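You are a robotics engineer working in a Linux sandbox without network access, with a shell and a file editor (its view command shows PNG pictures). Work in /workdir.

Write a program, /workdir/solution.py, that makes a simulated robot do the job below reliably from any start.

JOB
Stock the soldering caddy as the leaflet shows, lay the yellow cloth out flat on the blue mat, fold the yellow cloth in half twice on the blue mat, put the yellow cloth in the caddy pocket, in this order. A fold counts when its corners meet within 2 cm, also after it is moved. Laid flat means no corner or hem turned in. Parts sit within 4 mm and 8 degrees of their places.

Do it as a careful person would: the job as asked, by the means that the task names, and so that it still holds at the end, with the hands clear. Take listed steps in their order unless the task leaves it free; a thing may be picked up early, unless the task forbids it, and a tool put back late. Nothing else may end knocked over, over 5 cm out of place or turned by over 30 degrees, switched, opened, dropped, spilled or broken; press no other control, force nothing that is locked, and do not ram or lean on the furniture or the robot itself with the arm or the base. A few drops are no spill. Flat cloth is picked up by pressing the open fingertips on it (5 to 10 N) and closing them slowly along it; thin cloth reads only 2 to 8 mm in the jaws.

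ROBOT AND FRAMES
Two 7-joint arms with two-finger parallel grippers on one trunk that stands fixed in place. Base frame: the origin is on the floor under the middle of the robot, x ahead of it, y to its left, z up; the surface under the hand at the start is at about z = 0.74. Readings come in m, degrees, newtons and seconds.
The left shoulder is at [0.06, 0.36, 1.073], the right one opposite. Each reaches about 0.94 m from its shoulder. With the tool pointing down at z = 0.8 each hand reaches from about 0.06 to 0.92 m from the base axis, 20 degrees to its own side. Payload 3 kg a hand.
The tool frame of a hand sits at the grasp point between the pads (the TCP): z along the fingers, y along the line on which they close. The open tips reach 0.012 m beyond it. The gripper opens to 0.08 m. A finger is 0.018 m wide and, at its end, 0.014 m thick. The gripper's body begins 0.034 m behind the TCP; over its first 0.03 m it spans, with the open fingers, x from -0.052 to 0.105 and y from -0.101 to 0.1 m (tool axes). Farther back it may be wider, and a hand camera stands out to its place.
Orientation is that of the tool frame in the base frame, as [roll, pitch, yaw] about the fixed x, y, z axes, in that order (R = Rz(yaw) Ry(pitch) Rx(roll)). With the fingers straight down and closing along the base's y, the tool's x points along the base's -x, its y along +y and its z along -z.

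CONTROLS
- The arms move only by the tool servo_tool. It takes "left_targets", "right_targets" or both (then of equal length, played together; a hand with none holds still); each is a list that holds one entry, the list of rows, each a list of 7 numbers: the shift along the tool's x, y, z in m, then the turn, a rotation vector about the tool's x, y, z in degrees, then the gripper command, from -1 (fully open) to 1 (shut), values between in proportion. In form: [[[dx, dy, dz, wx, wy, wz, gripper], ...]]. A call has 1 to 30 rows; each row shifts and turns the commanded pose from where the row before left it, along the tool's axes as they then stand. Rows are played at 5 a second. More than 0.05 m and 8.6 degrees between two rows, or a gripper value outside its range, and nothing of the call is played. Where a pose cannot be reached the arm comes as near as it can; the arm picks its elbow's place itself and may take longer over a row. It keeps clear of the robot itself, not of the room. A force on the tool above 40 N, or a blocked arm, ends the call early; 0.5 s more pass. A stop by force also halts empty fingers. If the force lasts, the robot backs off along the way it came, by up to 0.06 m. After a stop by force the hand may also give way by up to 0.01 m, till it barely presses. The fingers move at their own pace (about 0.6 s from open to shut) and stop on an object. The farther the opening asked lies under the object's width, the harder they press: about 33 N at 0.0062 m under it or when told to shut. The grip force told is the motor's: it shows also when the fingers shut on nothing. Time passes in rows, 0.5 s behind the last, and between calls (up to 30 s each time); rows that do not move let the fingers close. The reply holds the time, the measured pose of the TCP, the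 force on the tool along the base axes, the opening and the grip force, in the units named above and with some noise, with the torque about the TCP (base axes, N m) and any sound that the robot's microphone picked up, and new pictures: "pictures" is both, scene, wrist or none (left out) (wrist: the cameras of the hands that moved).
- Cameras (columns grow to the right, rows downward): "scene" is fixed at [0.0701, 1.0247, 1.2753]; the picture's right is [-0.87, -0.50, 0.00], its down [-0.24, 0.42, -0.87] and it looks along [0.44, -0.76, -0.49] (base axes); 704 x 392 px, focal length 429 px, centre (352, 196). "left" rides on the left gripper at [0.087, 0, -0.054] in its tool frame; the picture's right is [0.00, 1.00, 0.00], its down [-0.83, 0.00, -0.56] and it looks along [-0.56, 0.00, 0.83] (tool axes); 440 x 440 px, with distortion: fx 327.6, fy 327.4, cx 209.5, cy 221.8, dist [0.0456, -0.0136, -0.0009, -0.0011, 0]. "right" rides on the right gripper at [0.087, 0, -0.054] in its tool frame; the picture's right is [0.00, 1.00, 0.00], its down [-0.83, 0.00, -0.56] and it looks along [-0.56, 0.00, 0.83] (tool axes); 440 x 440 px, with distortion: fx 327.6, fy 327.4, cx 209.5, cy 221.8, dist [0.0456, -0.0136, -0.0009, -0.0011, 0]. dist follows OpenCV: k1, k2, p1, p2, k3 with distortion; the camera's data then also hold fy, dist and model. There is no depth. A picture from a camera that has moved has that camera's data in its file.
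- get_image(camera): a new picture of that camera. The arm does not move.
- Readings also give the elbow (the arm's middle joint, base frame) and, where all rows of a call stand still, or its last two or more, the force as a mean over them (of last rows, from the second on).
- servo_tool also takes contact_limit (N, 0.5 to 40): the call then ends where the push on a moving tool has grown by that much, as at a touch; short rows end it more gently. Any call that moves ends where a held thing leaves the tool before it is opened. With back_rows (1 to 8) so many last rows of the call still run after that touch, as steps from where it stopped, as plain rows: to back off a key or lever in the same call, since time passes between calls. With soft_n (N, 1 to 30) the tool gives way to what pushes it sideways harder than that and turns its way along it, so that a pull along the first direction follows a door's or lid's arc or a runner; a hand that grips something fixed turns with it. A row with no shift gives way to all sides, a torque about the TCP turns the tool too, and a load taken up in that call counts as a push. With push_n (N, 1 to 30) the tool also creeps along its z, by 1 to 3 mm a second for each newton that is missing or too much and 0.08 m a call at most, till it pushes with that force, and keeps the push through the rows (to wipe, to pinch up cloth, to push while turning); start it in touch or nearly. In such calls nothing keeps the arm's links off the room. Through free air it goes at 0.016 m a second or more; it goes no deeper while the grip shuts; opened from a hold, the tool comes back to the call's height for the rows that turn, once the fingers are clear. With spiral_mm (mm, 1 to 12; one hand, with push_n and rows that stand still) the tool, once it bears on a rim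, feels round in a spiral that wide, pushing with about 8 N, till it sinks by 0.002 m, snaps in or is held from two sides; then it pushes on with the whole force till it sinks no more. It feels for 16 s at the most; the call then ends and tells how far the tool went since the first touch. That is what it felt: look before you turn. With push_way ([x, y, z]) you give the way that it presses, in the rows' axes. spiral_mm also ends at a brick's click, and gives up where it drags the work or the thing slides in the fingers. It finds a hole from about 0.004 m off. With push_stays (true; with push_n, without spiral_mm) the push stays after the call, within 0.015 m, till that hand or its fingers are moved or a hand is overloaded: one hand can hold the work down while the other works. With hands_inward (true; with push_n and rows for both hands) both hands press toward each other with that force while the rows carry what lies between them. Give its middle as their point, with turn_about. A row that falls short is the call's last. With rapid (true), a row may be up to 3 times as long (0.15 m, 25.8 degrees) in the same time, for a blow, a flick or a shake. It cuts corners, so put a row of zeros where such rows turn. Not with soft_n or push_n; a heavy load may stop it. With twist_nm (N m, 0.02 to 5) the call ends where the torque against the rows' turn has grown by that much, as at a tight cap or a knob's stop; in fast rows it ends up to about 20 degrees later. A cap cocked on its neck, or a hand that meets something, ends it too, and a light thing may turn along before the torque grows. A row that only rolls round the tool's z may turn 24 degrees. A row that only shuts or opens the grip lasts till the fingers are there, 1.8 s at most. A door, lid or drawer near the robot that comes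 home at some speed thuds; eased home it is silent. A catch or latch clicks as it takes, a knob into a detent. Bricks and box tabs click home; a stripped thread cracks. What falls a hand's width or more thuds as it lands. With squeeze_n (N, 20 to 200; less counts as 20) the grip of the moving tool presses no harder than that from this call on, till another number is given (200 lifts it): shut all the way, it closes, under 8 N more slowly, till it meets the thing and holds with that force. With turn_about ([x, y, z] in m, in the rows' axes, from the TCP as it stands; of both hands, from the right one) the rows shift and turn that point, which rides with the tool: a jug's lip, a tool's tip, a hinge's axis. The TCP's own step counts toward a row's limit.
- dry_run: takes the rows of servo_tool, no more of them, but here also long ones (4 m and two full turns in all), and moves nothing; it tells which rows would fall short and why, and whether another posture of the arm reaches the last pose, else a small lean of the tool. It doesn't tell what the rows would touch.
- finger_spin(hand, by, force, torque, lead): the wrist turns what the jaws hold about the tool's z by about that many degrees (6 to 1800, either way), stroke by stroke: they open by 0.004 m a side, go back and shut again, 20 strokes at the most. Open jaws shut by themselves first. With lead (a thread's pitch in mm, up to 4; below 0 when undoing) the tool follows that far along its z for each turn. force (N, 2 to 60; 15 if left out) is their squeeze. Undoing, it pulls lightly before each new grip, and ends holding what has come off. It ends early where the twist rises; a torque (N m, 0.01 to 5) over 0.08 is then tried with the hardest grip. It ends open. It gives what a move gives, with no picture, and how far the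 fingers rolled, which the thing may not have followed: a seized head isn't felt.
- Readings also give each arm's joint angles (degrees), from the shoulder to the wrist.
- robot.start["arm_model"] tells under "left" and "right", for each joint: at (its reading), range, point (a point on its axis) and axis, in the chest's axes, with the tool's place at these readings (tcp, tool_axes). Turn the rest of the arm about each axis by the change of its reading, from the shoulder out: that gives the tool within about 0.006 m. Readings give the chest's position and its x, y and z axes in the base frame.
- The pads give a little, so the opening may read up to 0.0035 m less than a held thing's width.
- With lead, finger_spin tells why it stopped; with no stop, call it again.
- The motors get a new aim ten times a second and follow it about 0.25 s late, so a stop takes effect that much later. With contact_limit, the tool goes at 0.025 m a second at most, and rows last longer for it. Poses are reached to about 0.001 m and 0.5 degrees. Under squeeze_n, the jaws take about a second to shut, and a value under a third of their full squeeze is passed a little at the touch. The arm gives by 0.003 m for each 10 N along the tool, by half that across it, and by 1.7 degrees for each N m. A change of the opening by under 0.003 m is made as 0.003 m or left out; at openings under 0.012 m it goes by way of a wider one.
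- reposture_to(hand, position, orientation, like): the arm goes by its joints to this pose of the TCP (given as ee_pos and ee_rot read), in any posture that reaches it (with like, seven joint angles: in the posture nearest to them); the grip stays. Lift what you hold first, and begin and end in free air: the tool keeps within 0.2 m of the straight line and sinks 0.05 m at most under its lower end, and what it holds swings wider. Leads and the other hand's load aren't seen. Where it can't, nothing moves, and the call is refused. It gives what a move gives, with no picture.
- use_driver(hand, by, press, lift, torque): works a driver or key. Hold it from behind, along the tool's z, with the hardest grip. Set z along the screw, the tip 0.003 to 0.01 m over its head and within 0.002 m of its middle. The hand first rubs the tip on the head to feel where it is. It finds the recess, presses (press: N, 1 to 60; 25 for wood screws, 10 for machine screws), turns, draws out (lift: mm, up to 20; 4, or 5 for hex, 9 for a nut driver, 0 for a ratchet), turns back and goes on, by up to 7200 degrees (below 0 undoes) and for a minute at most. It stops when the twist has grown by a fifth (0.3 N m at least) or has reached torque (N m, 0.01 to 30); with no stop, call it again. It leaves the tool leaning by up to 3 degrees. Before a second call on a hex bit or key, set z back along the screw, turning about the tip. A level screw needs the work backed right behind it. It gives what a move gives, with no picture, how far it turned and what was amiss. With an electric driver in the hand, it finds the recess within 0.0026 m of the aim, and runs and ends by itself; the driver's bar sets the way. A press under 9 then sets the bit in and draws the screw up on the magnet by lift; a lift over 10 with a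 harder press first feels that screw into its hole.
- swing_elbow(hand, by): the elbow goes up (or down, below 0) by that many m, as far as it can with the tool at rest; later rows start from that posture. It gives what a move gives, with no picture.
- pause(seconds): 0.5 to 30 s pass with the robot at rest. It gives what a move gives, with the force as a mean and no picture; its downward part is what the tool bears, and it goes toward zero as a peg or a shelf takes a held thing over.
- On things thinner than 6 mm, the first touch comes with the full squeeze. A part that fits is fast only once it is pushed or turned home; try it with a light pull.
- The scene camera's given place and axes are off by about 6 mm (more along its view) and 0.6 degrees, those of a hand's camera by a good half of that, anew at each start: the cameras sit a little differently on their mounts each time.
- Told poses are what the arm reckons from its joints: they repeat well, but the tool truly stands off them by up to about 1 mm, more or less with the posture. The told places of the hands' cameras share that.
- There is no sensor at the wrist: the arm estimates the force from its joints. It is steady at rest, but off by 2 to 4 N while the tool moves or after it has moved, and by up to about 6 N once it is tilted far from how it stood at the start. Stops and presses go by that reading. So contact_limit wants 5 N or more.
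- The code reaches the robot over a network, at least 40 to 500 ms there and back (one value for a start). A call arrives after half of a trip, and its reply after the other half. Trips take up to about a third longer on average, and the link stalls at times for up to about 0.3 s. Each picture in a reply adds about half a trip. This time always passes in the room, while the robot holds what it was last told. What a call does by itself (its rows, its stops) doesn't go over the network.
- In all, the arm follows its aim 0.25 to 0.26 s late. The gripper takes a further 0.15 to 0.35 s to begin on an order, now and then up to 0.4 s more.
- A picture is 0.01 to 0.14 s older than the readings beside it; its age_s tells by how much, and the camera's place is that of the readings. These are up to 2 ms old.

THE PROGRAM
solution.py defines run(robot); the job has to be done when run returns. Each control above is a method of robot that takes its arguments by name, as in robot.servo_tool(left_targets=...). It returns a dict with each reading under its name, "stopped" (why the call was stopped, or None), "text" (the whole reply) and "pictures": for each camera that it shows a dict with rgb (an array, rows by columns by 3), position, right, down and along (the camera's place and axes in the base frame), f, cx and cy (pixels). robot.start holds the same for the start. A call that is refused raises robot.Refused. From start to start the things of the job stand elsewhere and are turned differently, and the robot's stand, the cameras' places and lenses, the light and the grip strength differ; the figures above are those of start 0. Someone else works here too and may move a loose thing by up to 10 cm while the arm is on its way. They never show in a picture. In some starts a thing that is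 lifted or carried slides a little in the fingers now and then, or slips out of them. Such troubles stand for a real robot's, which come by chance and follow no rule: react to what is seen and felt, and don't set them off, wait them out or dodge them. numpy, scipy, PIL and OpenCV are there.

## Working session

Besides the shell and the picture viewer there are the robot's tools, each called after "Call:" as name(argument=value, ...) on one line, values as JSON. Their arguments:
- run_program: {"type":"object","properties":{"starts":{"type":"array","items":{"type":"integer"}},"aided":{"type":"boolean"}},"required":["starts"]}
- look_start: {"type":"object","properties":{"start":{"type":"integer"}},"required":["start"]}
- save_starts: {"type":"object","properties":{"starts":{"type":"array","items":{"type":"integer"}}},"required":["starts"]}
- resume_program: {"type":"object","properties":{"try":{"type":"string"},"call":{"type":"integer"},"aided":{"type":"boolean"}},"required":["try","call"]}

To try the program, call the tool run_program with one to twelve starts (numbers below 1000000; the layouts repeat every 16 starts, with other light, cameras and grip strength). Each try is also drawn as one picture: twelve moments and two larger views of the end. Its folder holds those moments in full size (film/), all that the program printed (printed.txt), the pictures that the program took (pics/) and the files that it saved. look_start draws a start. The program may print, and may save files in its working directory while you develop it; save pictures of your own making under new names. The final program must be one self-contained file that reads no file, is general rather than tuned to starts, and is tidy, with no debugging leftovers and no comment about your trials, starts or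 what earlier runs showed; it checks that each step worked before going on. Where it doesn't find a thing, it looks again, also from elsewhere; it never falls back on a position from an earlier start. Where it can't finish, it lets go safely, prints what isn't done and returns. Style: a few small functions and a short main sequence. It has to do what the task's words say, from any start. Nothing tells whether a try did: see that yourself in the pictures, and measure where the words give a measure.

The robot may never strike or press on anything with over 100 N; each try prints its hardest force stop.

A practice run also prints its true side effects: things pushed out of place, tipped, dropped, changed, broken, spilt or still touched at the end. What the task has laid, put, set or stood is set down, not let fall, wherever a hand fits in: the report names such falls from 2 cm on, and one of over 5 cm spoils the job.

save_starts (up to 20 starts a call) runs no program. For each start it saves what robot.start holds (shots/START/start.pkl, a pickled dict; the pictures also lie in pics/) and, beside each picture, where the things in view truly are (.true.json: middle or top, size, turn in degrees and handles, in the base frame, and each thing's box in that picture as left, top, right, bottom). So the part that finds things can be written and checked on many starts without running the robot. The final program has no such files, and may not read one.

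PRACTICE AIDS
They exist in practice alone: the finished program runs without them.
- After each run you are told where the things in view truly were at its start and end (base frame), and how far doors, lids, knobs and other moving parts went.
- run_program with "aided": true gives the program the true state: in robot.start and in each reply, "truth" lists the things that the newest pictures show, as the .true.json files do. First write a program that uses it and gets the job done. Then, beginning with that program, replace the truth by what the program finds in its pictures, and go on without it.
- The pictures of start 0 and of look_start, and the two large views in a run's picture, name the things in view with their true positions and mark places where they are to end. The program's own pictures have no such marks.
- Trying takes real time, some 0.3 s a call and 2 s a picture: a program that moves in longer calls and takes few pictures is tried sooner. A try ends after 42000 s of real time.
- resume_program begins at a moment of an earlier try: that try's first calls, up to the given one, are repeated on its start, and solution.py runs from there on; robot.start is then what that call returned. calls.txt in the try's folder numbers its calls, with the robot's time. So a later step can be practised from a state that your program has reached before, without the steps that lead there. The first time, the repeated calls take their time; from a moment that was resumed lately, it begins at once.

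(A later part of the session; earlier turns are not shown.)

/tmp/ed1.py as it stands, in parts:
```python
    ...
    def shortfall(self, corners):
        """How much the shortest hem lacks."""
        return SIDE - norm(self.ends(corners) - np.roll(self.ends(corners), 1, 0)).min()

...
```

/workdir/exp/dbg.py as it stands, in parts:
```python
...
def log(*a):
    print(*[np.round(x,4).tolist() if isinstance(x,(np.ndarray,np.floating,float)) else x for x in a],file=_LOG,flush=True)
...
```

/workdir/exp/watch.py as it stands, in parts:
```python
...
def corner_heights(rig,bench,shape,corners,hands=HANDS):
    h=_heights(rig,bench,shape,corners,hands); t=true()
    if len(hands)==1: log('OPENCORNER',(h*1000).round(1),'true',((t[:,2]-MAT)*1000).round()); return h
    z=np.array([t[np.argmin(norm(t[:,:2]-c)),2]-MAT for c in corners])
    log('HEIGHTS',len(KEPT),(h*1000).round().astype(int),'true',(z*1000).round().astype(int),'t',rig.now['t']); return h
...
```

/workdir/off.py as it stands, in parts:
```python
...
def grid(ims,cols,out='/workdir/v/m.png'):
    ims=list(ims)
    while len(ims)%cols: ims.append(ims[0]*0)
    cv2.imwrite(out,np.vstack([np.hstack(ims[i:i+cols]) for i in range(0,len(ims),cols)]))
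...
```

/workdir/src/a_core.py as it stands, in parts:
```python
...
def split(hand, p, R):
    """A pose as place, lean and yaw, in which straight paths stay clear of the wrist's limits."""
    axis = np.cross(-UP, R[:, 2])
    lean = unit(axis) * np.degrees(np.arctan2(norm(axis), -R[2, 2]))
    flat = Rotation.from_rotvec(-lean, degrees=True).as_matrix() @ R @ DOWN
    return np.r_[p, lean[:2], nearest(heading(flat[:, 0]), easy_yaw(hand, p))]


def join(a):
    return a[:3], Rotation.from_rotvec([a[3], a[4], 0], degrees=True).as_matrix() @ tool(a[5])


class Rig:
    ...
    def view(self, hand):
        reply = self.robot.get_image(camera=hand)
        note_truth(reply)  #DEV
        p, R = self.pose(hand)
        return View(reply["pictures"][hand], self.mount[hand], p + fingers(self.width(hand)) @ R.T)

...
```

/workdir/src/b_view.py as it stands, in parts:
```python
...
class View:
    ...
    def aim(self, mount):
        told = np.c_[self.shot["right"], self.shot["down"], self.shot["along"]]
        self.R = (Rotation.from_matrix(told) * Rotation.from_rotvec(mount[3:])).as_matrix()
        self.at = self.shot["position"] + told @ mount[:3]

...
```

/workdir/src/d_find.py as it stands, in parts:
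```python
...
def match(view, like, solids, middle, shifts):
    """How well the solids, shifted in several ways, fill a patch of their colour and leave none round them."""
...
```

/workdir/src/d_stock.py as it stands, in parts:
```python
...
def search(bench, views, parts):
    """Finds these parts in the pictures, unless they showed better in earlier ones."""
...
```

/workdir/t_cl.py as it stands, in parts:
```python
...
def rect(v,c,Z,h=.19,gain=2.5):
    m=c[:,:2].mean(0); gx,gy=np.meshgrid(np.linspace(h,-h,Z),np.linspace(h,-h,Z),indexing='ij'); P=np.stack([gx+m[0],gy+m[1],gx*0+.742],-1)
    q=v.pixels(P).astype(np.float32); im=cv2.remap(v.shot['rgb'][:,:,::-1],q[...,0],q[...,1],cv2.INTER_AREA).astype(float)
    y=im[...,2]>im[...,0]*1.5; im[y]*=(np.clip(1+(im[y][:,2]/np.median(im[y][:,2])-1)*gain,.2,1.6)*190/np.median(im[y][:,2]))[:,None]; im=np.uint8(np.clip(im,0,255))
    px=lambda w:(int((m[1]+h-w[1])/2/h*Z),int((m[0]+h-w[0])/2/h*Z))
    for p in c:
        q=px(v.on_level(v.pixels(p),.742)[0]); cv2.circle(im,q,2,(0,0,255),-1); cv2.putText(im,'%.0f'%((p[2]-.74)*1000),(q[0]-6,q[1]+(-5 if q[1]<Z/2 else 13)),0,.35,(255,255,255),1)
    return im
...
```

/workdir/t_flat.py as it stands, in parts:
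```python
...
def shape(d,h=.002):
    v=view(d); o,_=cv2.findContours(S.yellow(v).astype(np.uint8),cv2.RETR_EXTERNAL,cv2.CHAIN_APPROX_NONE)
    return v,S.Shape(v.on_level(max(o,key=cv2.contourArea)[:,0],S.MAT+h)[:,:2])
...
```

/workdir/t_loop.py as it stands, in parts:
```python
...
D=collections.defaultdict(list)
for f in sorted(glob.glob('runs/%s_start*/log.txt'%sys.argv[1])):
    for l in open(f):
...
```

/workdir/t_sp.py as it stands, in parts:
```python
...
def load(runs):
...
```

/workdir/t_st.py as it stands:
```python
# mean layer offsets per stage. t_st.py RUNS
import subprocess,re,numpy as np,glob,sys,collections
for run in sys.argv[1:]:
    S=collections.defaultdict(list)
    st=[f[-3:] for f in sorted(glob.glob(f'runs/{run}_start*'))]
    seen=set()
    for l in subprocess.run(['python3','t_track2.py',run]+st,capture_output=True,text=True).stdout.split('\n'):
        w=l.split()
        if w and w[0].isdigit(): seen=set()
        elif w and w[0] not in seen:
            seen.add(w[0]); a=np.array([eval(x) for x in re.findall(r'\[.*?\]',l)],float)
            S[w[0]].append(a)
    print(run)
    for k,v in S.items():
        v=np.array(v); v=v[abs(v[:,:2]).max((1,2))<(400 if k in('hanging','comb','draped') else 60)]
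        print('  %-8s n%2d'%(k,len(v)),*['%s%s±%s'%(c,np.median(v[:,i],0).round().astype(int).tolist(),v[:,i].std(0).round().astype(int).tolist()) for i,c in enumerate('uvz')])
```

```bash
cd /workdir && python3 - <<'E'
import numpy as np
A=np.load('/tmp/bend.npy'); a=A[(A[:,6]<0)&(A[:,2]>2.5)]
print('k miss z -> miss z w'); print('; '.join('%d: m%d z%d->m%d z%d w%d'%tuple(r[:6]) for r in a[np.argsort(a[:,5])]))
E
cat > t_line.py <<'E'
import sys,re,glob,numpy as np
for f in sorted(glob.glob(f'runs/{sys.argv[1]}_start*/log.txt')):
    if sys.argv[2:] and f[14:17] not in sys.argv[2:]: continue
    L=open(f).read().split('\n'); s=f[14:17]+':'; g=None
    for i,l in enumerate(L):
        if l.startswith('state') and i+1<len(L) and 'flat?' in L[i+1]: s+=' %d'%(float(L[i+1].split()[1])*100)
        elif l.startswith('  sweep'): s+='w'
        elif l.startswith('  fetch'): s+='f'
        elif l.startswith('  plan'): s+='s'
        elif 'PINCH FAILED' in l: s+='!'
        elif 'SNAGGED' in l: s+='SNAG'
        elif l.startswith('  BEND'): s+='u'
        elif l.startswith(('  gate','  hopeless')): g=l
        elif l.startswith('  flat?'): fl=l
        elif l.startswith('  FLAT'):
            w=l.split(); v=[np.array(eval(x))*1000 for x in re.findall(r'\[.*?\]',g)]; r=''
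            if w[1]=='False':
                m=np.array(eval(re.findall(r'\[.*?\]',fl)[1]))*1000; flaw=float(g.split()[1])*1000
                r=''.join('m%d=%d'%(k,m[k]) for k in range(4) if m[k]>12)
                if not r and flaw>12: r='F%d'%flaw
                r+=''.join('s%d=%d'%(k,v[0][k]) for k in range(4) if v[0][k]>[12,23,12,23][k])
                if g.startswith('  gate'): r+=''.join('h%d=%d'%(k,v[1][k]) for k in range(4) if v[1][k]>[7,15,15,11][k])
            elif float(w[2])<-.004: r='place'
            s+='<%s @%d>'%(r or 'OK',float(w[3]))
        elif re.match('(ONCE|TWICE|POCKET) gaps',l): x=eval(re.search(r'gaps (\[.*?\])',l)[1]); s+=' %s%d'%(l[0],x[1] if l[0]=='O' else x[-1])
        elif l.startswith('RESULT'): s+=' '+l.split()[1]
    print(s)
E
python3 t_line.py 053
```

```text
k miss z -> miss z w
0: m4 z13->m3 z11 w0; 3: m21 z14->m16 z12 w0; 2: m15 z13->m14 z11 w0; 2: m6 z11->m8 z12 w0; 0: m1 z6->m5 z3 w0; 3: m6 z17->m5 z16 w0; 3: m3 z10->m5 z10 w0; 2: m6 z11->m9 z1 w0; 0: m5 z6->m6 z8 w0; 3: m9 z10->m11 z12 w0; 3: m5 z12->m8 z11 w0; 3: m4 z8->m4 z10 w21; 2: m3 z19->m1 z14 w21; 0: m3 z12->m2 z13 w22; 1: m2 z5->m0 z3 w22; 2: m1 z13->m1 z13 w22; 3: m8 z23->m6 z23 w22; 0: m0 z7->m4 z7 w23; 3: m1 z12->m1 z7 w23; 3: m2 z4->m7 z1 w23; 1: m1 z8->m1 z12 w23; 2: m9 z13->m3 z14 w26; 1: m1 z10->m1 z10 w27; 2: m2 z11->m5 z13 w53; 2: m4 z13->m2 z17 w57; 0: m1 z6->m1 z11 w62; 3: m2 z8->m0 z9 w64; 3: m4 z3->m9 z1 w65; 3: m0 z4->m4 z1 w66; 1: m3 z12->m2 z11 w68; 0: m2 z11->m2 z8 w73; 3: m1 z4->m9 z1 w76; 0: m1 z10->m1 z9 w84; 3: m4 z11->m3 z12 w102
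816: 31w 34s 46s 38s 45s 91u<F16s0=17 @357>s 98u<OK @469> O13 T19 P22 True 13f 33s 52s 55s 67s 93u<F13s0=20s2=14 @909>s 94u<s0=21 @1037>s 97u<s0=20 @1153>s 86uu<m0=23s0=39s1=39 @1268>s 98<OK @1334> O5 T20 P16 True
817: 26w 39s! 39s 57s 75s 98uu<s0=19 @397>s 98uu<h0=9h1=24 @646>s 93u<F19s0=26s2=22 @777>s 87<m2=14m3=16s0=15s2=54 @910>s 94uuu<OK @1162> O13 T40 P23 False 14f 31s 44s 44s
818: 28w 41s 87<F32s0=29s2=28 @218>s 96<OK @352> O19 T17 P13 True 13f 35w 37s 43s 67s 51s 38w 34s 90uu<m2=15s2=31s3=23 @896>s 97u<s2=22 @1018>s 98uu<OK @1171> O8 T20 P14 True
820: 30s 55s 82s 95u<s2=15 @298>s 86u<m0=29s0=49s1=33 @394>s 84s 95u<OK @562> O5 T21 P15 True 13f 42s 82s 86<m0=30m2=24s1=24s2=32s3=78h0=7 @877>s 85w 50s 57s 97<s0=14s2=13h0=10 @1130>s 99u<OK @1326> O16 T26 False 25w 32s 32w
821: 26w 37s! 37s 58w 21w 39s 52s 50w 61s 72s 59s 73s 96uu<OK @735> O10 T18 False 25w 30s 44s 92u<s0=19 @1029>s 95uu<OK @1175> O5! O11 44w 32s 36w 52s 75s 98<s0=15 @1535>s
822: 23w 26w 44s 58s 79s 96uu<OK @371> O8 T72 False 22w 32s 54w 35s 52s 96u<OK @733> O10 T18 P16 True 13f 37s 35w 41s 51s 56s 44w 32s 34s 33w 28w 35s 50w 28w 30s 44s
824: 25w 35s 67s 74s 94u<s2=18 @350>s 98uu<OK @484> O10 T18 P18 True 15f 47s 60s 78s 95u<s0=12h0=12h1=17 @888>s 73s 96u<h0=10h1=16 @1065>s 96u<OK @1197> O9 T18 P19 True
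825: 25w 45s 58s 52s 95uuuu<s2=13h0=22h3=13 @510>s 96u<F14s0=39 @612>s 86<F33s0=40s2=37 @707>s 94<s3=27 @773>s 95<F13s0=14s2=17 @898>s 94<s0=16s2=15h0=12 @1013>s 79w 59s 59s 96u<s2=18 @1248>s 97uu<OK @1379> O12 T21 False 25w
826: 27w 44s 51s 48s 60w 41s 76sSNAG 57s 60s 67s 90u<m3=17s0=32s2=24s3=24 @574>s 94uu<s2=16 @717>s 96<m3=13s0=14s2=18 @841>s 96uu<s2=20 @966>s 98uu<place @1101>s 94u<s2=28 @1208>s 94uu<F16s0=23s2=21 @1328>w 46s 72s 72s 90uu<m1=15s2=22s3=34 @1570>s
827: 18w 31w 41s 98u<OK @233> O5 T12 P21 True 12f 38s 72s 55s 81s 86s 91u<F25s1=28s2=50 @726>s 83s 88u<F30s1=28s3=35 @876>s 91uu<F12s3=37 @1004>s 95u<F20s2=33 @1111>w 43s 83<m3=20s0=77s3=26 @1227>s 95uu<s2=19 @1354>s 96u<m3=16s0=14s3=30 @1458>s 98uu<OK @1609> O11 T31 False
828: 28w 31s 92<F17s3=26 @209>s 95u<s2=35 @334>s 97uuu<s2=12h0=8h3=20 @584>s 99u<OK @702> O5 T15 P11 True 15f 37s 63s 96u<OK @1064> O9! O10 45w 34s 34w 33s 65s 62w 36s 37s
831: 29w 33s 49s 61s 97u<s2=15 @337>s 99u<OK @453> O23 T26 P16 True 13f 34s 38s 55s 53s 52s 52s 93u<s3=25 @1004>s 97uu<s2=20 @1133>s 99uuu<OK @1360> O11 T15 P10 True
```

```bash
cd /workdir && python3 t_track2.py 053 816 827 824 831 817 | grep -vE "comb|draped|down"; python3 t_track2.py 052 814 802 | grep -E "^8|TWICE|POCKET|stack"; grep -h OPENCORNER runs/053*/log.txt | tr '\n' ';' | sed 's/OPENCORNER//g; s/\.0//g'
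```

```text
816 [7 3 2 2]
   hanging  u[16,8,-8,-11]      v[-13,3,-3,-10]     z[4,0,0,4]         
   TWICE    u[2,1,-1,-9]        v[-8,5,-5,-5]       z[16,10,3,1]       
   stack    u[2,2,-2,-13]       v[-9,4,-4,-1]       z[15,7,2,1]        
   carried  u[18,4,-4,-4]       v[-15,-1,1,-5]      z[6,0,0,2]         
   POCKET   u[2,2,-2,-8]        v[-16,-2,2,0]       z[28,24,17,15]     
816 [ 1  2  1 10]
   hanging  u[18,14,-14,-18]    v[-18,2,-2,-14]     z[2,0,0,5]         
   TWICE    u[4,0,0,-7]         v[-12,2,-2,-17]     z[10,4,1,1]        
   stack    u[5,1,-1,-8]        v[-12,2,-2,-16]     z[9,3,1,1]         
   carried  u[16,14,-14,-12]    v[-9,3,-3,-10]      z[2,0,0,0]         
   POCKET   u[0,0,0,-8]         v[-10,2,-2,-6]      z[28,22,15,15]     
827 [3 1 1 7]
   hanging  u[22,8,-8,-12]      v[-9,4,-4,-5]       z[6,-1,1,5]        
   TWICE    u[-4,1,-1,-9]       v[-4,2,-2,-2]       z[8,4,2,1]         
   stack    u[-4,2,-2,-13]      v[-4,2,-2,-1]       z[6,4,1,1]         
   carried  u[22,8,-8,-13]      v[-2,2,-2,-4]       z[9,0,0,4]         
   POCKET   u[-4,0,0,-20]       v[-2,2,-2,4]        z[19,17,15,15]     
827 [ 4 14  4  4]
   hanging  u[18,11,-11,-28]    v[-8,4,-4,-3]       z[-1,-4,4,8]       
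   TWICE    u[9,7,-7,-15]       v[-9,3,-3,-19]      z[14,2,1,1]        
824 [ 1  1 12  4]
   hanging  u[12,10,-10,-17]    v[-8,-5,5,-4]       z[3,-1,1,5]        
   TWICE    u[3,1,-1,-12]       v[-4,-1,1,-3]       z[11,11,6,1]       
   stack    u[3,1,-1,-14]       v[-4,-1,1,-1]       z[10,11,6,1]       
   carried  u[10,8,-8,-18]      v[-3,-5,5,0]        z[4,0,0,2]         
   POCKET   u[2,2,-2,-10]       v[-4,-2,2,4]        z[27,25,21,15]     
824 [1 6 2 1]
   hanging  u[6,10,-10,-22]     v[-10,3,-3,-4]      z[16,2,-2,10]      
   TWICE    u[-8,2,-2,-12]      v[-8,3,-3,-4]       z[8,9,2,1]         
   stack    u[-8,2,-2,-13]      v[-8,3,-3,-4]       z[8,9,2,1]         
   carried  u[8,6,-6,-18]       v[-5,2,-2,-6]       z[14,0,0,6]        
   POCKET   u[-10,0,0,-16]      v[-4,2,-2,0]        z[24,23,17,15]     
831 [7 1 1 4]
   hanging  u[21,9,-9,-12]      v[-7,6,-6,-5]       z[2,-4,4,-2]       
   TWICE    u[2,7,-7,-8]        v[5,11,-11,4]       z[11,7,1,1]        
   stack    u[4,8,-8,-8]        v[6,11,-11,5]       z[10,3,1,1]        
   carried  u[14,8,-8,-10]      v[-2,6,-6,0]        z[2,-4,4,4]        
   POCKET   u[-2,1,-1,-11]      v[-3,1,-1,1]        z[26,25,15,15]     
831 [1 4 1 7]
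   hanging  u[14,6,-6,-17]      v[-13,3,-3,-7]      z[7,1,-1,6]        
   TWICE    u[-2,-1,1,-11]      v[-9,6,-6,-1]       z[7,5,3,1]         
   stack    u[-1,0,0,-11]       v[-11,2,-2,2]       z[7,5,3,1]         
   carried  u[10,8,-8,-18]      v[-3,0,0,-1]        z[8,0,0,4]         
   POCKET   u[-4,0,0,-8]        v[-6,0,0,2]         z[22,18,17,15]     
817 [8 1 1 1]
   hanging  u[19,16,-16,-13]    v[15,0,0,7]         z[18,0,0,12]       
   TWICE    u[-9,5,-5,-34]      v[12,5,-5,2]        z[19,11,1,13]      
   stack    u[-13,2,-2,-30]     v[11,5,-5,0]        z[19,12,1,13]      
   carried  u[10,10,-10,-8]     v[9,-2,2,-2]        z[17,2,-2,19]      
   POCKET   u[-12,0,0,-18]      v[8,0,0,10]         z[26,25,15,15]     
814 [4 1 1 3]
   TWICE    u[0,3,-3,-12]       v[2,0,0,-3]         z[9,6,3,1]         
   stack    u[0,3,-3,-13]       v[-3,-3,3,0]        z[8,6,3,1]         
   POCKET   u[2,2,-2,-10]       v[-10,-4,4,2]       z[24,24,19,16]     
814 [10  6  5  6]
   TWICE    u[-9,1,-1,-11]      v[-11,3,-3,-4]      z[23,8,5,1]        
   stack    u[-6,1,-1,-12]      v[-12,4,-4,-3]      z[21,5,2,1]        
   POCKET   u[-14,0,0,-16]      v[-10,2,-2,2]       z[35,20,17,15]     
814 [11  8  1  9]
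   TWICE    u[0,0,0,-12]        v[-5,-3,3,-15]      z[17,4,1,1]        
   stack    u[1,1,-1,-14]       v[-6,-2,2,-14]      z[16,3,1,1]        
   POCKET   u[-4,0,0,-16]       v[-2,-2,2,-8]       z[30,17,15,15]     
802 [2 1 7 7]
   TWICE    u[1,5,-5,-18]       v[23,15,-15,-14]    z[3,1,1,1]         
802 [ 1 11 10  1]
   TWICE    u[-7,6,-6,-4]       v[-5,8,-8,-1]       z[10,1,7,1]        
   stack    u[-7,6,-6,-5]       v[-5,9,-9,0]        z[11,1,7,1]        
   POCKET   u[-8,5,-5,-8]       v[-8,6,-6,4]        z[27,22,23,15]     
802 [ 4 13  4  1]
   TWICE    u[3,2,-2,-6]        v[-3,5,-5,7]        z[26,4,7,5]        
 [12.5, 9.5, 0, 0] true [1, 16, 10, 3]; [14.5, 1, 0, 0] true [4, 1, 1, 10]; [20, 11.5, 0, 0] true [13, 1, 11, 19]; [11, 8.5, 0, 0] true [6, 2, 10, 8]; [15.5, 1, 0, 0] true [6, 1, 1, 1]; [16, 11, 0, 0] true [10, 2, 1, 9]; [13, 10, 0, 0] true [11, 11, 5, 1]; [11, 10.5, 0, 0] true [6, 11, 11, 1]; [13, 10, 0, 0] true [9, 8, 1, 2]; [16.5, 5, 0, 0] true [1, 8, 4, 2]; [14.5, 11, 0, 0] true [2, 1, 10, 10]; [14, 7.5, 0, 0] true [1, 1, 7, 11]; [11, 7, 0, 0] true [7, 5, 3, 1];
```

```bash
cd /workdir && cat t_cl.py; cat t_ears.py | head -30; python3 t_st.py 053; ls runs/053_start816/ runs/053_start816/pics | head -20; head -5 runs/053_start816/calls.txt
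```

```text
# t_cl.py RUN size ncols start[:skip[:n]]... : rectified 'close' pictures of the nearly flat cloth, with true corners
from off import *
import re
def closes(R,s):
    run='runs/%s_start%s'%(R,s); T=open(run+'/log.txt').read(); mount=np.array(eval(re.search(r'SETUP \d+ (.*)',T)[1])[2])
    L=T.split('\n'); st=[(i,l) for i,l in enumerate(L) if l.startswith('close')]
    fs=[f for f in pics(run)[1:] if abs((v:=view(f)).at[2]-1.11)<.004 and v.R[2,2]<-.8]
    if len(fs)!=len(st): print('mismatch',s,len(fs),len(st))
    for (i,l),f in zip(st,fs):
        v=view(f); v.aim(mount); nxt=[x.split()[0] for x in L[i+1:i+6] if x.split() and x.split()[0] in('wipe','HEIGHTS','gate','ONCE','TWICE','POCKET')]
        yield f,v,np.array(eval(l[6:l.index(' open')])),float(l.split('open ')[1].split()[0]),nxt[:1]
def rect(v,c,Z,h=.19,gain=2.5):
    m=c[:,:2].mean(0); gx,gy=np.meshgrid(np.linspace(h,-h,Z),np.linspace(h,-h,Z),indexing='ij'); P=np.stack([gx+m[0],gy+m[1],gx*0+.742],-1)
    q=v.pixels(P).astype(np.float32); im=cv2.remap(v.shot['rgb'][:,:,::-1],q[...,0],q[...,1],cv2.INTER_AREA).astype(float)
    y=im[...,2]>im[...,0]*1.5; im[y]*=(np.clip(1+(im[y][:,2]/np.median(im[y][:,2])-1)*gain,.2,1.6)*190/np.median(im[y][:,2]))[:,None]; im=np.uint8(np.clip(im,0,255))
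    px=lambda w:(int((m[1]+h-w[1])/2/h*Z),int((m[0]+h-w[0])/2/h*Z))
    for p in c:
        q=px(v.on_level(v.pixels(p),.742)[0]); cv2.circle(im,q,2,(0,0,255),-1); cv2.putText(im,'%.0f'%((p[2]-.74)*1000),(q[0]-6,q[1]+(-5 if q[1]<Z/2 else 13)),0,.35,(255,255,255),1)
    return im
if __name__=='__main__':
    Z,N=int(sys.argv[2]),int(sys.argv[3]); ims=[]
    for a in sys.argv[4:]:
        a=[int(x) for x in a.split(':')]+[0,99][a.count(':'):]
        for f,v,c,o,nxt in [x for x in closes(sys.argv[1],a[0]) if x[3]>.8][a[1]:a[1]+a[2]]:
            im=rect(v,c,Z); cv2.putText(im,'%d %s %s'%(a[0],os.path.basename(f)[:3],''.join(nxt)),(Z//4,Z//2-10),0,.4,(0,0,0),1)
            cv2.putText(im,' '.join('%.0f'%x for x in 1000*S.norm(c-np.roll(c,1,0))),(Z//4,Z//2+6),0,.4,(0,0,0),1); ims.append(im)
    grid(ims,N)
# t_ears.py RUN start:skip:n ... : zoomed corners of near-flat close views, with the true corner
from t_cl import *
def closes(R,s):
    run='runs/%s_start%s'%(R,s); T=open(run+'/log.txt').read(); mount=np.array(eval(re.search(r'SETUP \d+ (.*)',T)[1])[2])
    L=[l for l in T.split('\n') if l.startswith(('state','close','  wipe','lip grip 1','  plan','  sweep','HEIGHTS','OPENC','END stock'))]; L=L[[l[:3] for l in L].index('END')+1:]
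    P=[f for f in sorted(glob.glob(run+'/pics/*_right.png'),key=lambda f:int(os.path.basename(f).split('_')[0])) if json.load(open(f[:-3]+'json'))['position'][2]>1.0]
    looks=[i for i,l in enumerate(L) if l.startswith(('state','close'))]; P=P[-len(looks):]
    for i,f in zip(looks,P):
        if L[i].startswith('close') and float(L[i].split('open ')[1].split()[0])>.9:
            v=view(f); v.aim(mount); yield f,v,np.array(eval(L[i][6:L[i].index(' open')])),L[i-1].split()[0]
def zoom(v,c,i,Z=100,W=.07):
    a,b=S.unit(c[(i+1)%4,:2]-c[i,:2]),None; d=S.unit(c[:,:2].mean(0)-c[i,:2]); a=S.toward(S.heading(d)+45); b=S.toward(S.heading(d)-45)
    g=np.mgrid[0:Z,0:Z].transpose(1,2,0)*W/Z-.025; P=np.dstack([c[i,:2]+g[...,:1]*a+g[...,1:]*b,np.full((Z,Z),.743)])
    px=v.pixels(P.reshape(-1,3)).reshape(Z,Z,2).astype(np.float32); im=cv2.remap(v.shot['rgb'][:,:,::-1].copy(),px[...,0],px[...,1],cv2.INTER_CUBIC)
    q=v.on_level(v.pixels(c[i:i+1]),.743)[0,:2]-c[i,:2]; cv2.circle(im,(int((q@b+.025)*Z/W),int((q@a+.025)*Z/W)),1,(0,0,255),-1); return im
if __name__=='__main__':
  rows=[]
  for a in sys.argv[2:]:
    s,k,n,i=a.split(':'); ims=[]
    for f,v,c,op in list(closes(sys.argv[1],s))[int(k):int(k)+int(n)]:
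        im=zoom(v,c,int(i),120); q=c[int(i)]-c.mean(0); cv2.putText(im,'%s %s%s z%d'%(op[:4],'NF'[int(q[0]>0)],'RL'[int(q[1]>0)],round(1000*(c[int(i),2]-.74))),(2,12),0,.4,(255,255,255),1); ims.append(im)
    rows.append(np.hstack(ims+[ims[0]*0]*(int(n)-len(ims))))
  cv2.imwrite('v/m.png',np.vstack(rows))
053
  hanging  n18 u[17, 10, -10, -17]±[5, 4, 4, 7] v[-8, 3, -3, -4]±[8, 5, 5, 6] z[3, 0, 0, 5]±[5, 2, 2, 3]
  comb     n18 u[3, 1, -1, -10]±[8, 3, 3, 9] v[-6, 4, -4, -12]±[8, 6, 6, 7] z[12, 7, 2, 1]±[3, 3, 3, 3]
  draped   n18 u[0, 1, -1, -9]±[8, 2, 2, 10] v[-6, 2, -2, -5]±[12, 6, 6, 13] z[10, 8, 2, 1]±[5, 3, 3, 3]
  TWICE    n18 u[2, 2, -2, -9]±[8, 2, 2, 10] v[-6, 2, -2, -4]±[12, 6, 6, 13] z[10, 8, 2, 1]±[5, 3, 3, 3]
  stack    n13 u[2, 2, -2, -11]±[5, 2, 2, 6] v[-7, 2, -2, -2]±[7, 3, 3, 6] z[9, 7, 2, 1]±[4, 3, 2, 3]
  carried  n13 u[13, 8, -8, -16]±[4, 4, 4, 6] v[-3, 0, 0, -3]±[6, 3, 3, 4] z[4, 0, 0, 2]±[4, 1, 1, 5]
  down     n13 u[0, 1, -1, -9]±[5, 1, 1, 6] v[-4, 0, 0, 0]±[6, 2, 2, 6] z[25, 23, 16, 15]±[3, 3, 2, 1]
  POCKET   n13 u[0, 1, -1, -8]±[4, 1, 1, 5] v[-4, 0, 0, 0]±[6, 2, 2, 6] z[25, 23, 17, 15]±[3, 3, 2, 1]
runs/053_start816/:
calls.txt
film
film.png
log.txt
pics
printed.txt
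solution.py

runs/053_start816/pics:
000_left.json
000_left.png
000_right.json
000_right.png
000_scene.json
000_scene.png
006_left.json
006_left.png
008_left.json
008_left.png
1 1.3 s servo_tool
2 3.9 s servo_tool
3 5.5 s reposture_to
4 6.9 s servo_tool
5 7.0 s get_image
```

```bash
cd /workdir && cat > t_sf.py <<'E'
# last close picture of each flat trial that failed by a side shortfall. t_sf.py RUN size ncols max
from t_cl import *
ims=[]
for run in sorted(glob.glob('runs/%s_start*'%sys.argv[1])):
    T=open(run+'/log.txt').read(); mount=np.array(eval(re.search(r'SETUP \d+ (.*)',T)[1])[2]); L=T.split('\n')
    P=[f for f in sorted(glob.glob(run+'/pics/*_right.png'),key=lambda f:int(os.path.basename(f).split('_')[0])) if json.load(open(f[:-3]+'json'))['position'][2]>1.0]
    looks=[i for i,l in enumerate(L) if l.startswith(('state','close'))]; P=dict(zip(looks,P[-len(looks):]))
    for i,l in enumerate(L):
        if l.startswith('close'): k=i
        elif l.startswith(('  gate','  hopeless')): g=l
        elif l.startswith('  FLAT False'):
            s=np.array(eval(re.findall(r'\[.*?\]',g)[0]))*1000
            if float(g.split()[1])<.014 and max(s[0],s[2])>14:
                v=view(P[k]); v.aim(mount); im=rect(v,np.array(eval(L[k][6:L[k].index(' open')])),int(sys.argv[2]),.2,3)
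                cv2.putText(im,'%s %s'%(run[-3:],s.astype(int)),(50,im.shape[0]//2),0,.45,(0,0,0),1); ims.append(im)
print(len(ims)); grid(ims[:int(sys.argv[4])],int(sys.argv[3]))
E
python3 t_sf.py 053 330 4 16
```

```text
21
```

View /workdir/v/m.png

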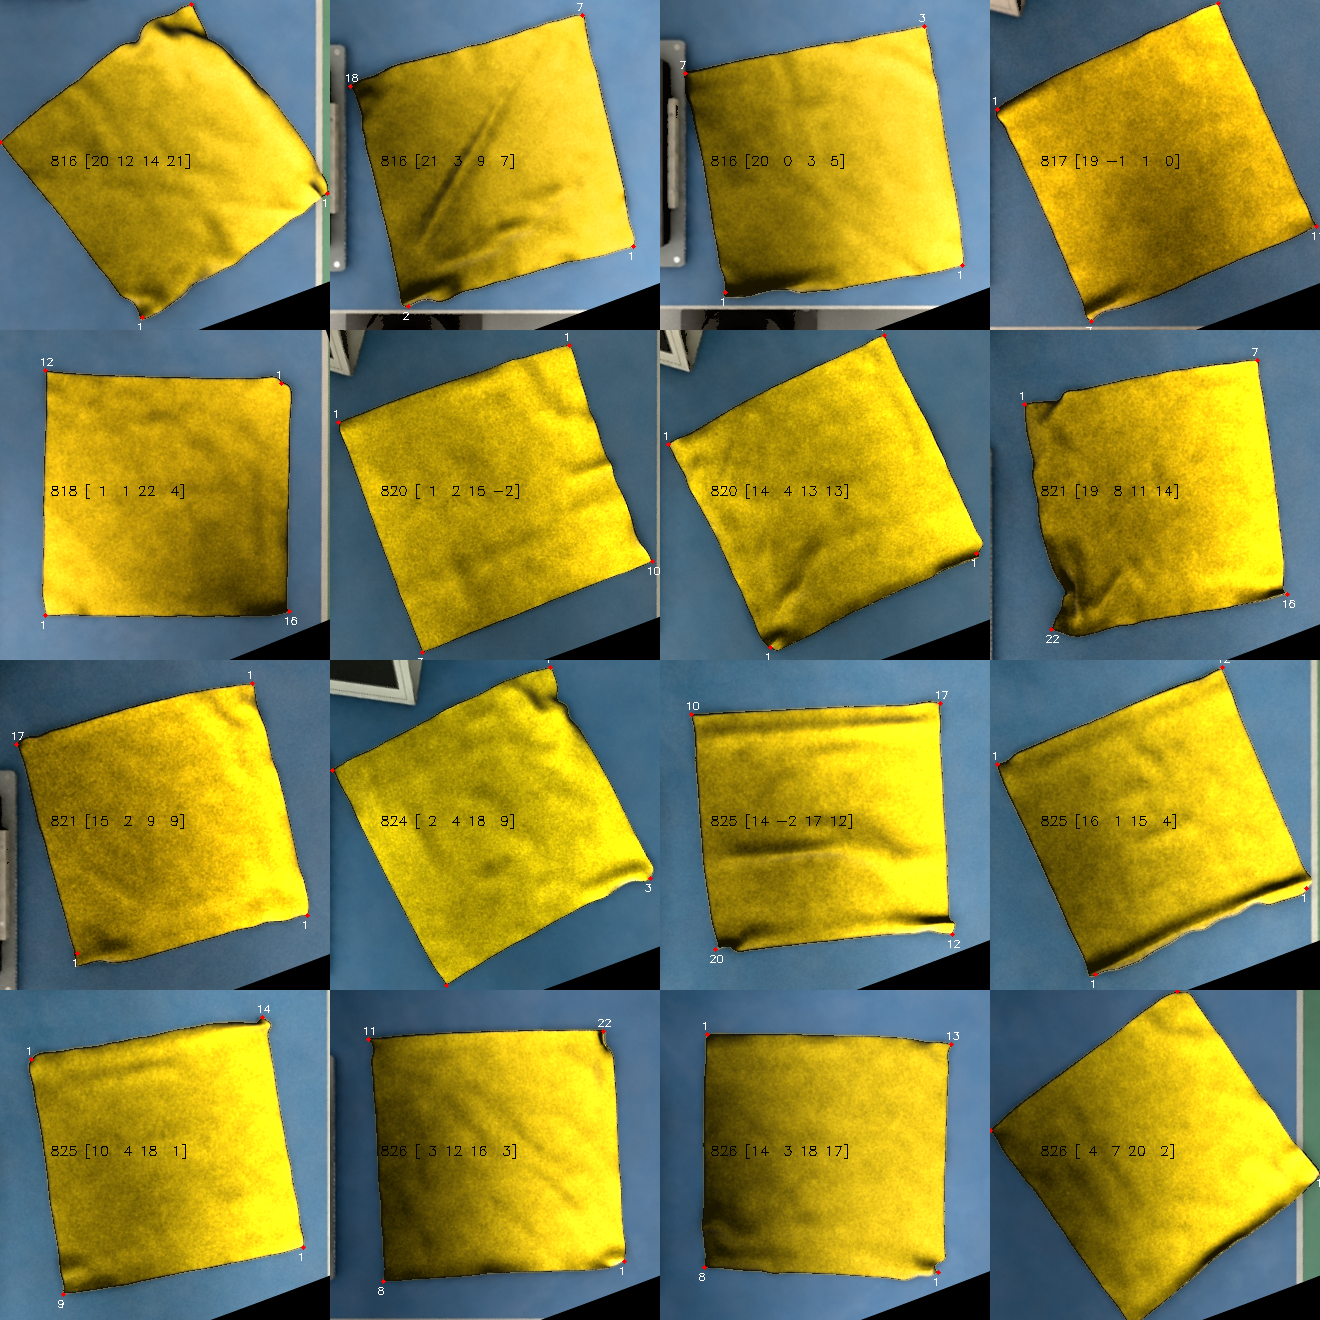

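```bash
cd /workdir && cat > t_pred.py <<'E'
import sys,re,glob,numpy as np
R=[]
for run in sys.argv[1:]:
  for f in sorted(glob.glob(f'runs/{run}_start*/log.txt')):
    d={}; tag=None
    for l in open(f):
        if l.startswith('  gate'): v=[np.array(eval(x))*1000 for x in re.findall(r'\[.*?\]',l)]; d={'s':v[0],'h':v[1]}
        elif re.match('(ONCE|TWICE|POCKET) gaps',l):
            tag=l[0]; x=eval(re.search(r'gaps (\[.*?\])',l)[1]); d[tag]=x[1] if tag=='O' else x[-1]
        elif l.startswith('OPENC'): d['oc']=eval(re.findall(r'\[.*?\]',l)[0])[:2]
        elif l.startswith('lip grip 4'): d['w']=[float(x)*1e4 for x in re.findall(r' w ([0-9.]+)',l)]
        elif l.startswith('pinched HemRidge'): d['w2']=[float(x)*1e4 for x in re.findall(r' w ([0-9.]+)',l)]
        elif l.startswith('  folded?') and tag:
            d[tag+'e'],d[tag+'m']=[np.array(eval(s)) for s in re.findall(r'\[.*?\]',l)]
            if tag=='P': R.append(dict(d,id=f[6:8]+f[14:17]))
            tag=None
F=lambda a:' '.join('%2.0f'%x for x in a)
print('id    P  T  O | s           | h           | Oe          | Te          | Tm          | oc    | w2    | w     | Pe          | Pm')
for d in sorted(R,key=lambda d:d['P']): print(d['id'],'%2d %2d %2d'%(d['P'],d['T'],d['O']),*['| '+F(d.get(k,[0,0])) for k in ('s','h','Oe','Te','Tm','oc','w2','w','Pe','Pm')])
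E
python3 t_pred.py 051 052 053
```

```text
id    P  T  O | s           | h           | Oe          | Te          | Tm          | oc    | w2    | w     | Pe          | Pm
52807  9 11  7 |  3 12  1 12 |  2  0 10  0 |  0  3 -1  1 |  5  0  4 -2 |  6  4  3  5 | 13  6 | 34 20 | 41 31 |  8  6  8  4 |  5  6  2  6
51788 10 18 12 |  1  6  1 17 |  0  2  2  6 |  1  0 -2  2 |  1  1  3  1 |  5  4  3  6 |  0  0 | 38 22 | 63 27 |  5  4  5  5 |  4  3  2  5
53831 10 15 11 |  5  1  7  7 |  4  4  0  6 |  3  1  1  2 |  5  5  5 -0 |  6  3  6  6 | 11  7 | 33 20 | 50 50 |  8  2  6  3 |  7  4  3  5
53828 11 15  5 |  2  1  0  0 |  2  1  0  6 |  4  3  2  2 |  5  1  4  0 |  4  3  2  8 | 14 11 | 40 25 | 43 31 |  8  6  9  6 |  5  3  2  5
51786 12 16 12 |  4  9  6  5 |  0  0  2  7 |  3  0  3  2 |  4  1  4  0 |  6  2  3  6 |  0  0 | 41 22 | 44 38 |  5  5  4  5 |  5  2  2  6
51783 13 15 11 |  3  2  3  1 |  2  6 12  7 |  4  4  2  1 |  3  4  6 -2 |  3  4  5  8 |  0  0 | 40 21 | 42 34 |  6  7  8  4 |  4  4  3  7
51783 13 16 10 |  7  0 -0 10 |  0  4  4  6 |  4  4  0  3 |  4  1  8 -2 |  4  5  1  6 |  0  0 | 36 21 | 40 36 |  9  5  9  6 |  8  4  3 12
53818 13 17 19 |  8  5 10 11 |  4  0 10  6 |  5  2  2  0 |  3 -0  3 -1 |  3  3  3  6 | 11  8 | 36 64 | 43 35 |  6  8 -0  4 |  4  3  4 13
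51783 14 16  6 |  0  4 -1  1 |  4  4  2  6 |  4  4 -0  3 |  3  1  3 -2 |  2  2  2 10 |  0  0 | 34 21 | 44 34 |  7  7  7  5 |  6  3  2  8
51786 14 16 12 |  1  5  2  2 |  0  6  0 10 |  3  2  2  1 |  3  1  3 -2 |  3  4  2  4 |  0  0 | 47 22 | 48 37 |  5  7  4  3 |  2  3  2  5
51788 14 14 12 |  5  8  5 14 |  4 14  8  6 |  1  3 -2  1 |  4  2  6  0 |  5  5  4  6 |  0  0 | 40 22 | 45 31 |  5  7  5  5 |  3  7  3  4
52805 14 19  8 | -1  1  4  7 |  8  0  0  8 |  5  2  1 -0 |  4  3  5  2 |  6  4  2  6 | 18  8 | 42 20 | 63 30 |  6  6  6  5 |  7  3  1  5
52813 14 15 14 |  4 -2  1  1 |  0 10  2  9 |  5  3  2  3 |  4  2  5  1 |  5  5  0  8 | 12 10 | 40 24 | 61 37 |  8  8  8  6 |  5  5  3  7
53818 14 20  8 |  3  5  5  6 |  2  6  0  9 |  4  2  1  2 |  4  1  4 -3 |  4  6  2  7 | 16  1 | 36 38 | 43 31 |  4  4  4  2 |  4  8  1  6
52801 15 20  7 |  5  3  4  6 |  1  0  0  6 |  2  2  2  0 |  2  2  2 -1 |  5  3  4  7 | 14  8 | 34 20 | 41 52 |  3  4  4  4 |  5  2  2  5
52810 15 22 10 |  8  2  2 11 |  2 12  8  6 |  3  2  1  1 |  5  3  7 -1 |  6  5  5 10 | 14  6 | 32 21 | 46 38 |  7  5  7  4 |  5  7  3  5
53820 15 21  5 | -1 13  4  3 |  2 14  2  0 |  2  3 -1  3 |  4 -1  7 -1 |  5  4  1  9 | 16 11 | 38 19 | 38 23 |  5  8  8 -3 |  5  4  5  7
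51781 16 20  9 |  8  1 12 14 |  0  0  0  6 |  2  2 -0 -0 |  4  4  2 -1 |  5  7  3  4 |  0  0 | 34 22 | 62 36 |  4  7  5  4 |  3  6  2  5
51781 16 19  9 |  3  4  7 16 |  2  0  0  4 |  2  2 -2 -1 |  4  4  5 -0 |  6  1  5  7 |  0  0 | 34 25 | 56 28 |  6  5  6  4 |  5  1  4  5
51785 16 31 23 | 14 12  5  3 | 10 13 12  4 |  5  1  4 -2 |  6 -1  6  0 |  4  5  3  5 |  0  0 | 30 22 | 41 33 |  7  6  5  5 |  6  1  2  4
51786 16 17  7 |  3  6  6 -0 |  0 10  6  8 |  2  1  3  0 |  3  0  4 -2 |  7  7  3  2 |  0  0 | 30 50 | 67 36 |  6  6  4  3 |  7  5  4  2
52813 16 20 14 |  6 -1  4 10 |  2  0  4  4 |  2  2  1  2 |  5  2  7 -0 |  5  4  3  9 | 12 13 | 44 22 | 46 34 |  8  6 10  6 |  5  4  2  7
53816 16 20  5 |  6  2  4  5 |  4  0  0  6 |  4  2  2  1 |  2  0  7  0 |  5  5  1 10 | 14  1 | 45 22 | 40 25 |  5  7  7  5 |  6  4  5  4
53822 16 18 10 |  6  2  4  5 |  6  2  4  6 |  4  2  1  1 |  5  1  7 -1 |  6  6  1  5 | 13 10 | 48 21 | 66 42 |  6  5  6  6 |  6  6  1  7
53831 16 26 23 | -1  2  2  1 |  6  0  0  2 |  2  2 -0  1 |  4  3  4  0 |  5  2  4  5 | 14  8 | 33 23 | 33 30 |  7  4  6  4 |  6  3  2  6
51783 17 21  8 |  1  2  2  4 |  6  1  1  8 |  4  3 -1  2 |  5 -0  6 -3 |  4  2  1  6 |  0  0 | 32 21 | 36 29 | 10  4  9  5 |  7  4  2  9
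51792 17 21  6 | 10  7  6  1 |  5  4  0  4 |  4  1 -1  2 |  5  5  3  3 |  4  8  2  4 |  0  0 | 34 22 | 47 34 |  6  8  5  6 |  4  6  2  4
52803 17 18 12 | 11  2 -0  9 |  0  2  5  2 |  0 -0 -1  1 |  6  4  6 -0 |  6  3  5  7 | 10 14 | 38 46 | 49 46 |  8  4  8  4 |  8  3  2  4
52805 17 26 14 | 12  2  5  1 |  6  2 10  4 |  4  1 -1  3 |  5  4  5 -0 |  5  2  7  5 | 12 10 | 39 21 | 51 36 |  7  4  6  4 |  6  1  2  3
52810 17 19 15 |  2 -0  8  7 |  1  0 12 10 |  4  1  1  2 |  4  1  3 -2 |  5  3  2  9 | 13 12 | 34 44 | 38 29 |  7  6  7  5 |  6  5  2  7
51779 18 19 11 | 11 -1  2 14 |  0  8  0 11 |  5  2  2  2 |  5  2  6 -2 |  8  5  1  8 |  0  0 | 34 52 | 57 36 |  8 16  4 18 |  5  5  2 16
52805 18 24 13 | -0  2  8  9 |  8  0  0 11 |  3  2 -0  1 |  3  0  3  2 |  7  3  2  5 | 11 10 | 30 21 | 51 27 | 11  4  8  4 |  7  3  2  6
52810 18 18 11 |  4  1  7  4 |  2  8  6  4 |  4  3 -2  1 |  3  5  6 -1 |  5  9  2 10 | 16 14 | 34 21 | 40 32 |  7  8  7  4 |  4  7  2  8
53824 18 18 10 |  2  6  8  2 |  0  0  6  4 |  4  3 -1  2 |  4  2  2  0 |  4  4  1 12 | 11 10 | 35 27 | 38 32 |  5  6  5  4 |  4  5  2  5
52814 19 16  7 |  1 -1  6  5 |  2  0  0  0 |  3  4 -0  2 |  4  1  4 -2 |  3  3  2  5 | 14 10 | 41 62 | 43 65 |  7  8  5  3 |  4  6  2  6
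53824 19 18  9 | 10 -2  7 17 |  4  4  4  0 |  3  2  0 -0 |  5  3  4  0 |  7  2  5  5 | 13 10 | 32 24 | 57 27 |  7  6  6  4 |  8  2  4  4
51784 20 32 14 |  8  6  4 17 |  6 15  0  8 |  3  1  3 -0 |  5  4  6  0 |  7  4  4  6 |  0  0 | 35 20 | 32 52 |  5  6  6  4 |  7  4  1  3
52802 20 22 12 | -2  3 15 27 |  8 11  4  1 |  4  2  3 -2 |  5  2  4 -1 |  5  6  4  7 | 12  7 | 41 34 | 43 34 |  7  7  4  5 |  6  4  3  5
52814 20 23 18 |  5  6 14  9 |  7  8  0  8 |  3  0  2  0 |  5  2  4 -2 |  4  8  3  6 | 10 10 | 34 22 | 48 29 |  7  5  6  4 |  6  6  2  9
51780 21 17 11 |  5  2  2  4 |  4  8  0  4 |  3  0  2  2 |  4 -0  4 -2 |  5  5  3  4 |  0  0 | 40 20 | 39 25 |  4  4  5  3 |  4  5  4  2
51783 21 21 11 |  2  8  0  1 |  6  4 12  8 |  5  2 -0  2 |  4  2  5 -2 |  5  4  2  8 |  0  0 | 34 23 | 40 36 |  6  8  7  6 |  5  4  2 12
52806 21 18  5 |  6  5  8 10 |  3  2  0  4 |  1  0  0 -1 |  2  6  2 -0 |  5  7  2  5 | 15 14 | 32 22 | 36 25 |  5 11  6  4 |  6  6  1 13
53827 21 12  5 |  7  4  4  4 |  4  0  0  6 |  2  2  4  2 |  4  1  4 -1 |  5  4  2  4 | 16  5 | 34 41 | 41 27 |  5  4  4  3 |  4  5  2  4
53816 22 19 13 | -2 -2  2  2 |  6  2  0  0 |  5  3  1  1 |  4  3  5 -0 |  5  1  5  6 | 12 10 | 32 20 | 35 25 |  5  6  4  1 |  6  2  1 11
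51792 23 22 16 |  7 15 15 14 |  3 10 13  8 |  2  4 -2  2 |  1  1  5 -1 |  4  5  3  6 |  0  0 | 37 22 | 43 28 |  4  6  7  5 |  6  4  2  5
53817 23 40 13 |  5  1  6 10 |  6  0  0  2 |  5  0  4 -2 |  6  6  3 -2 |  2  9  4  4 | 20 12 | 36 32 | 40 31 | 17  5  9  3 |  3 10  7  5
52801 24 27 19 |  4 -4 10  6 |  8 14 14  3 |  5  1  3  2 |  6  7  5  1 |  9  2  7  6 | 12  9 | 33 47 | 42 41 |  7  4  4  4 |  7  1  2  3
52814 24 23 13 | 10 -0  4 10 |  4  5  2  3 |  3  1  1  2 |  3  3  3 -3 |  6  2  6 11 | 13 12 | 38 19 | 46 36 |  5  5  4  2 |  7  4  3  7
51789 31 34 21 | 14  8 14  7 | 10  0  7  8 |  4  1  0  1 |  5 -1  4 -1 |  6  1  2  4 |  0  0 | 42 21 | 47 26 |  6  4  7  5 |  7  1  2  4
51785 62 19 10 |  1 -0  4  3 |  6  2  0  4 |  3  2  4 -0 |  6  4  6  0 |  7  2  5  5 |  0  0 | 37 37 | 30 41 | 28  8 10  6 |  9 23  5  7
```

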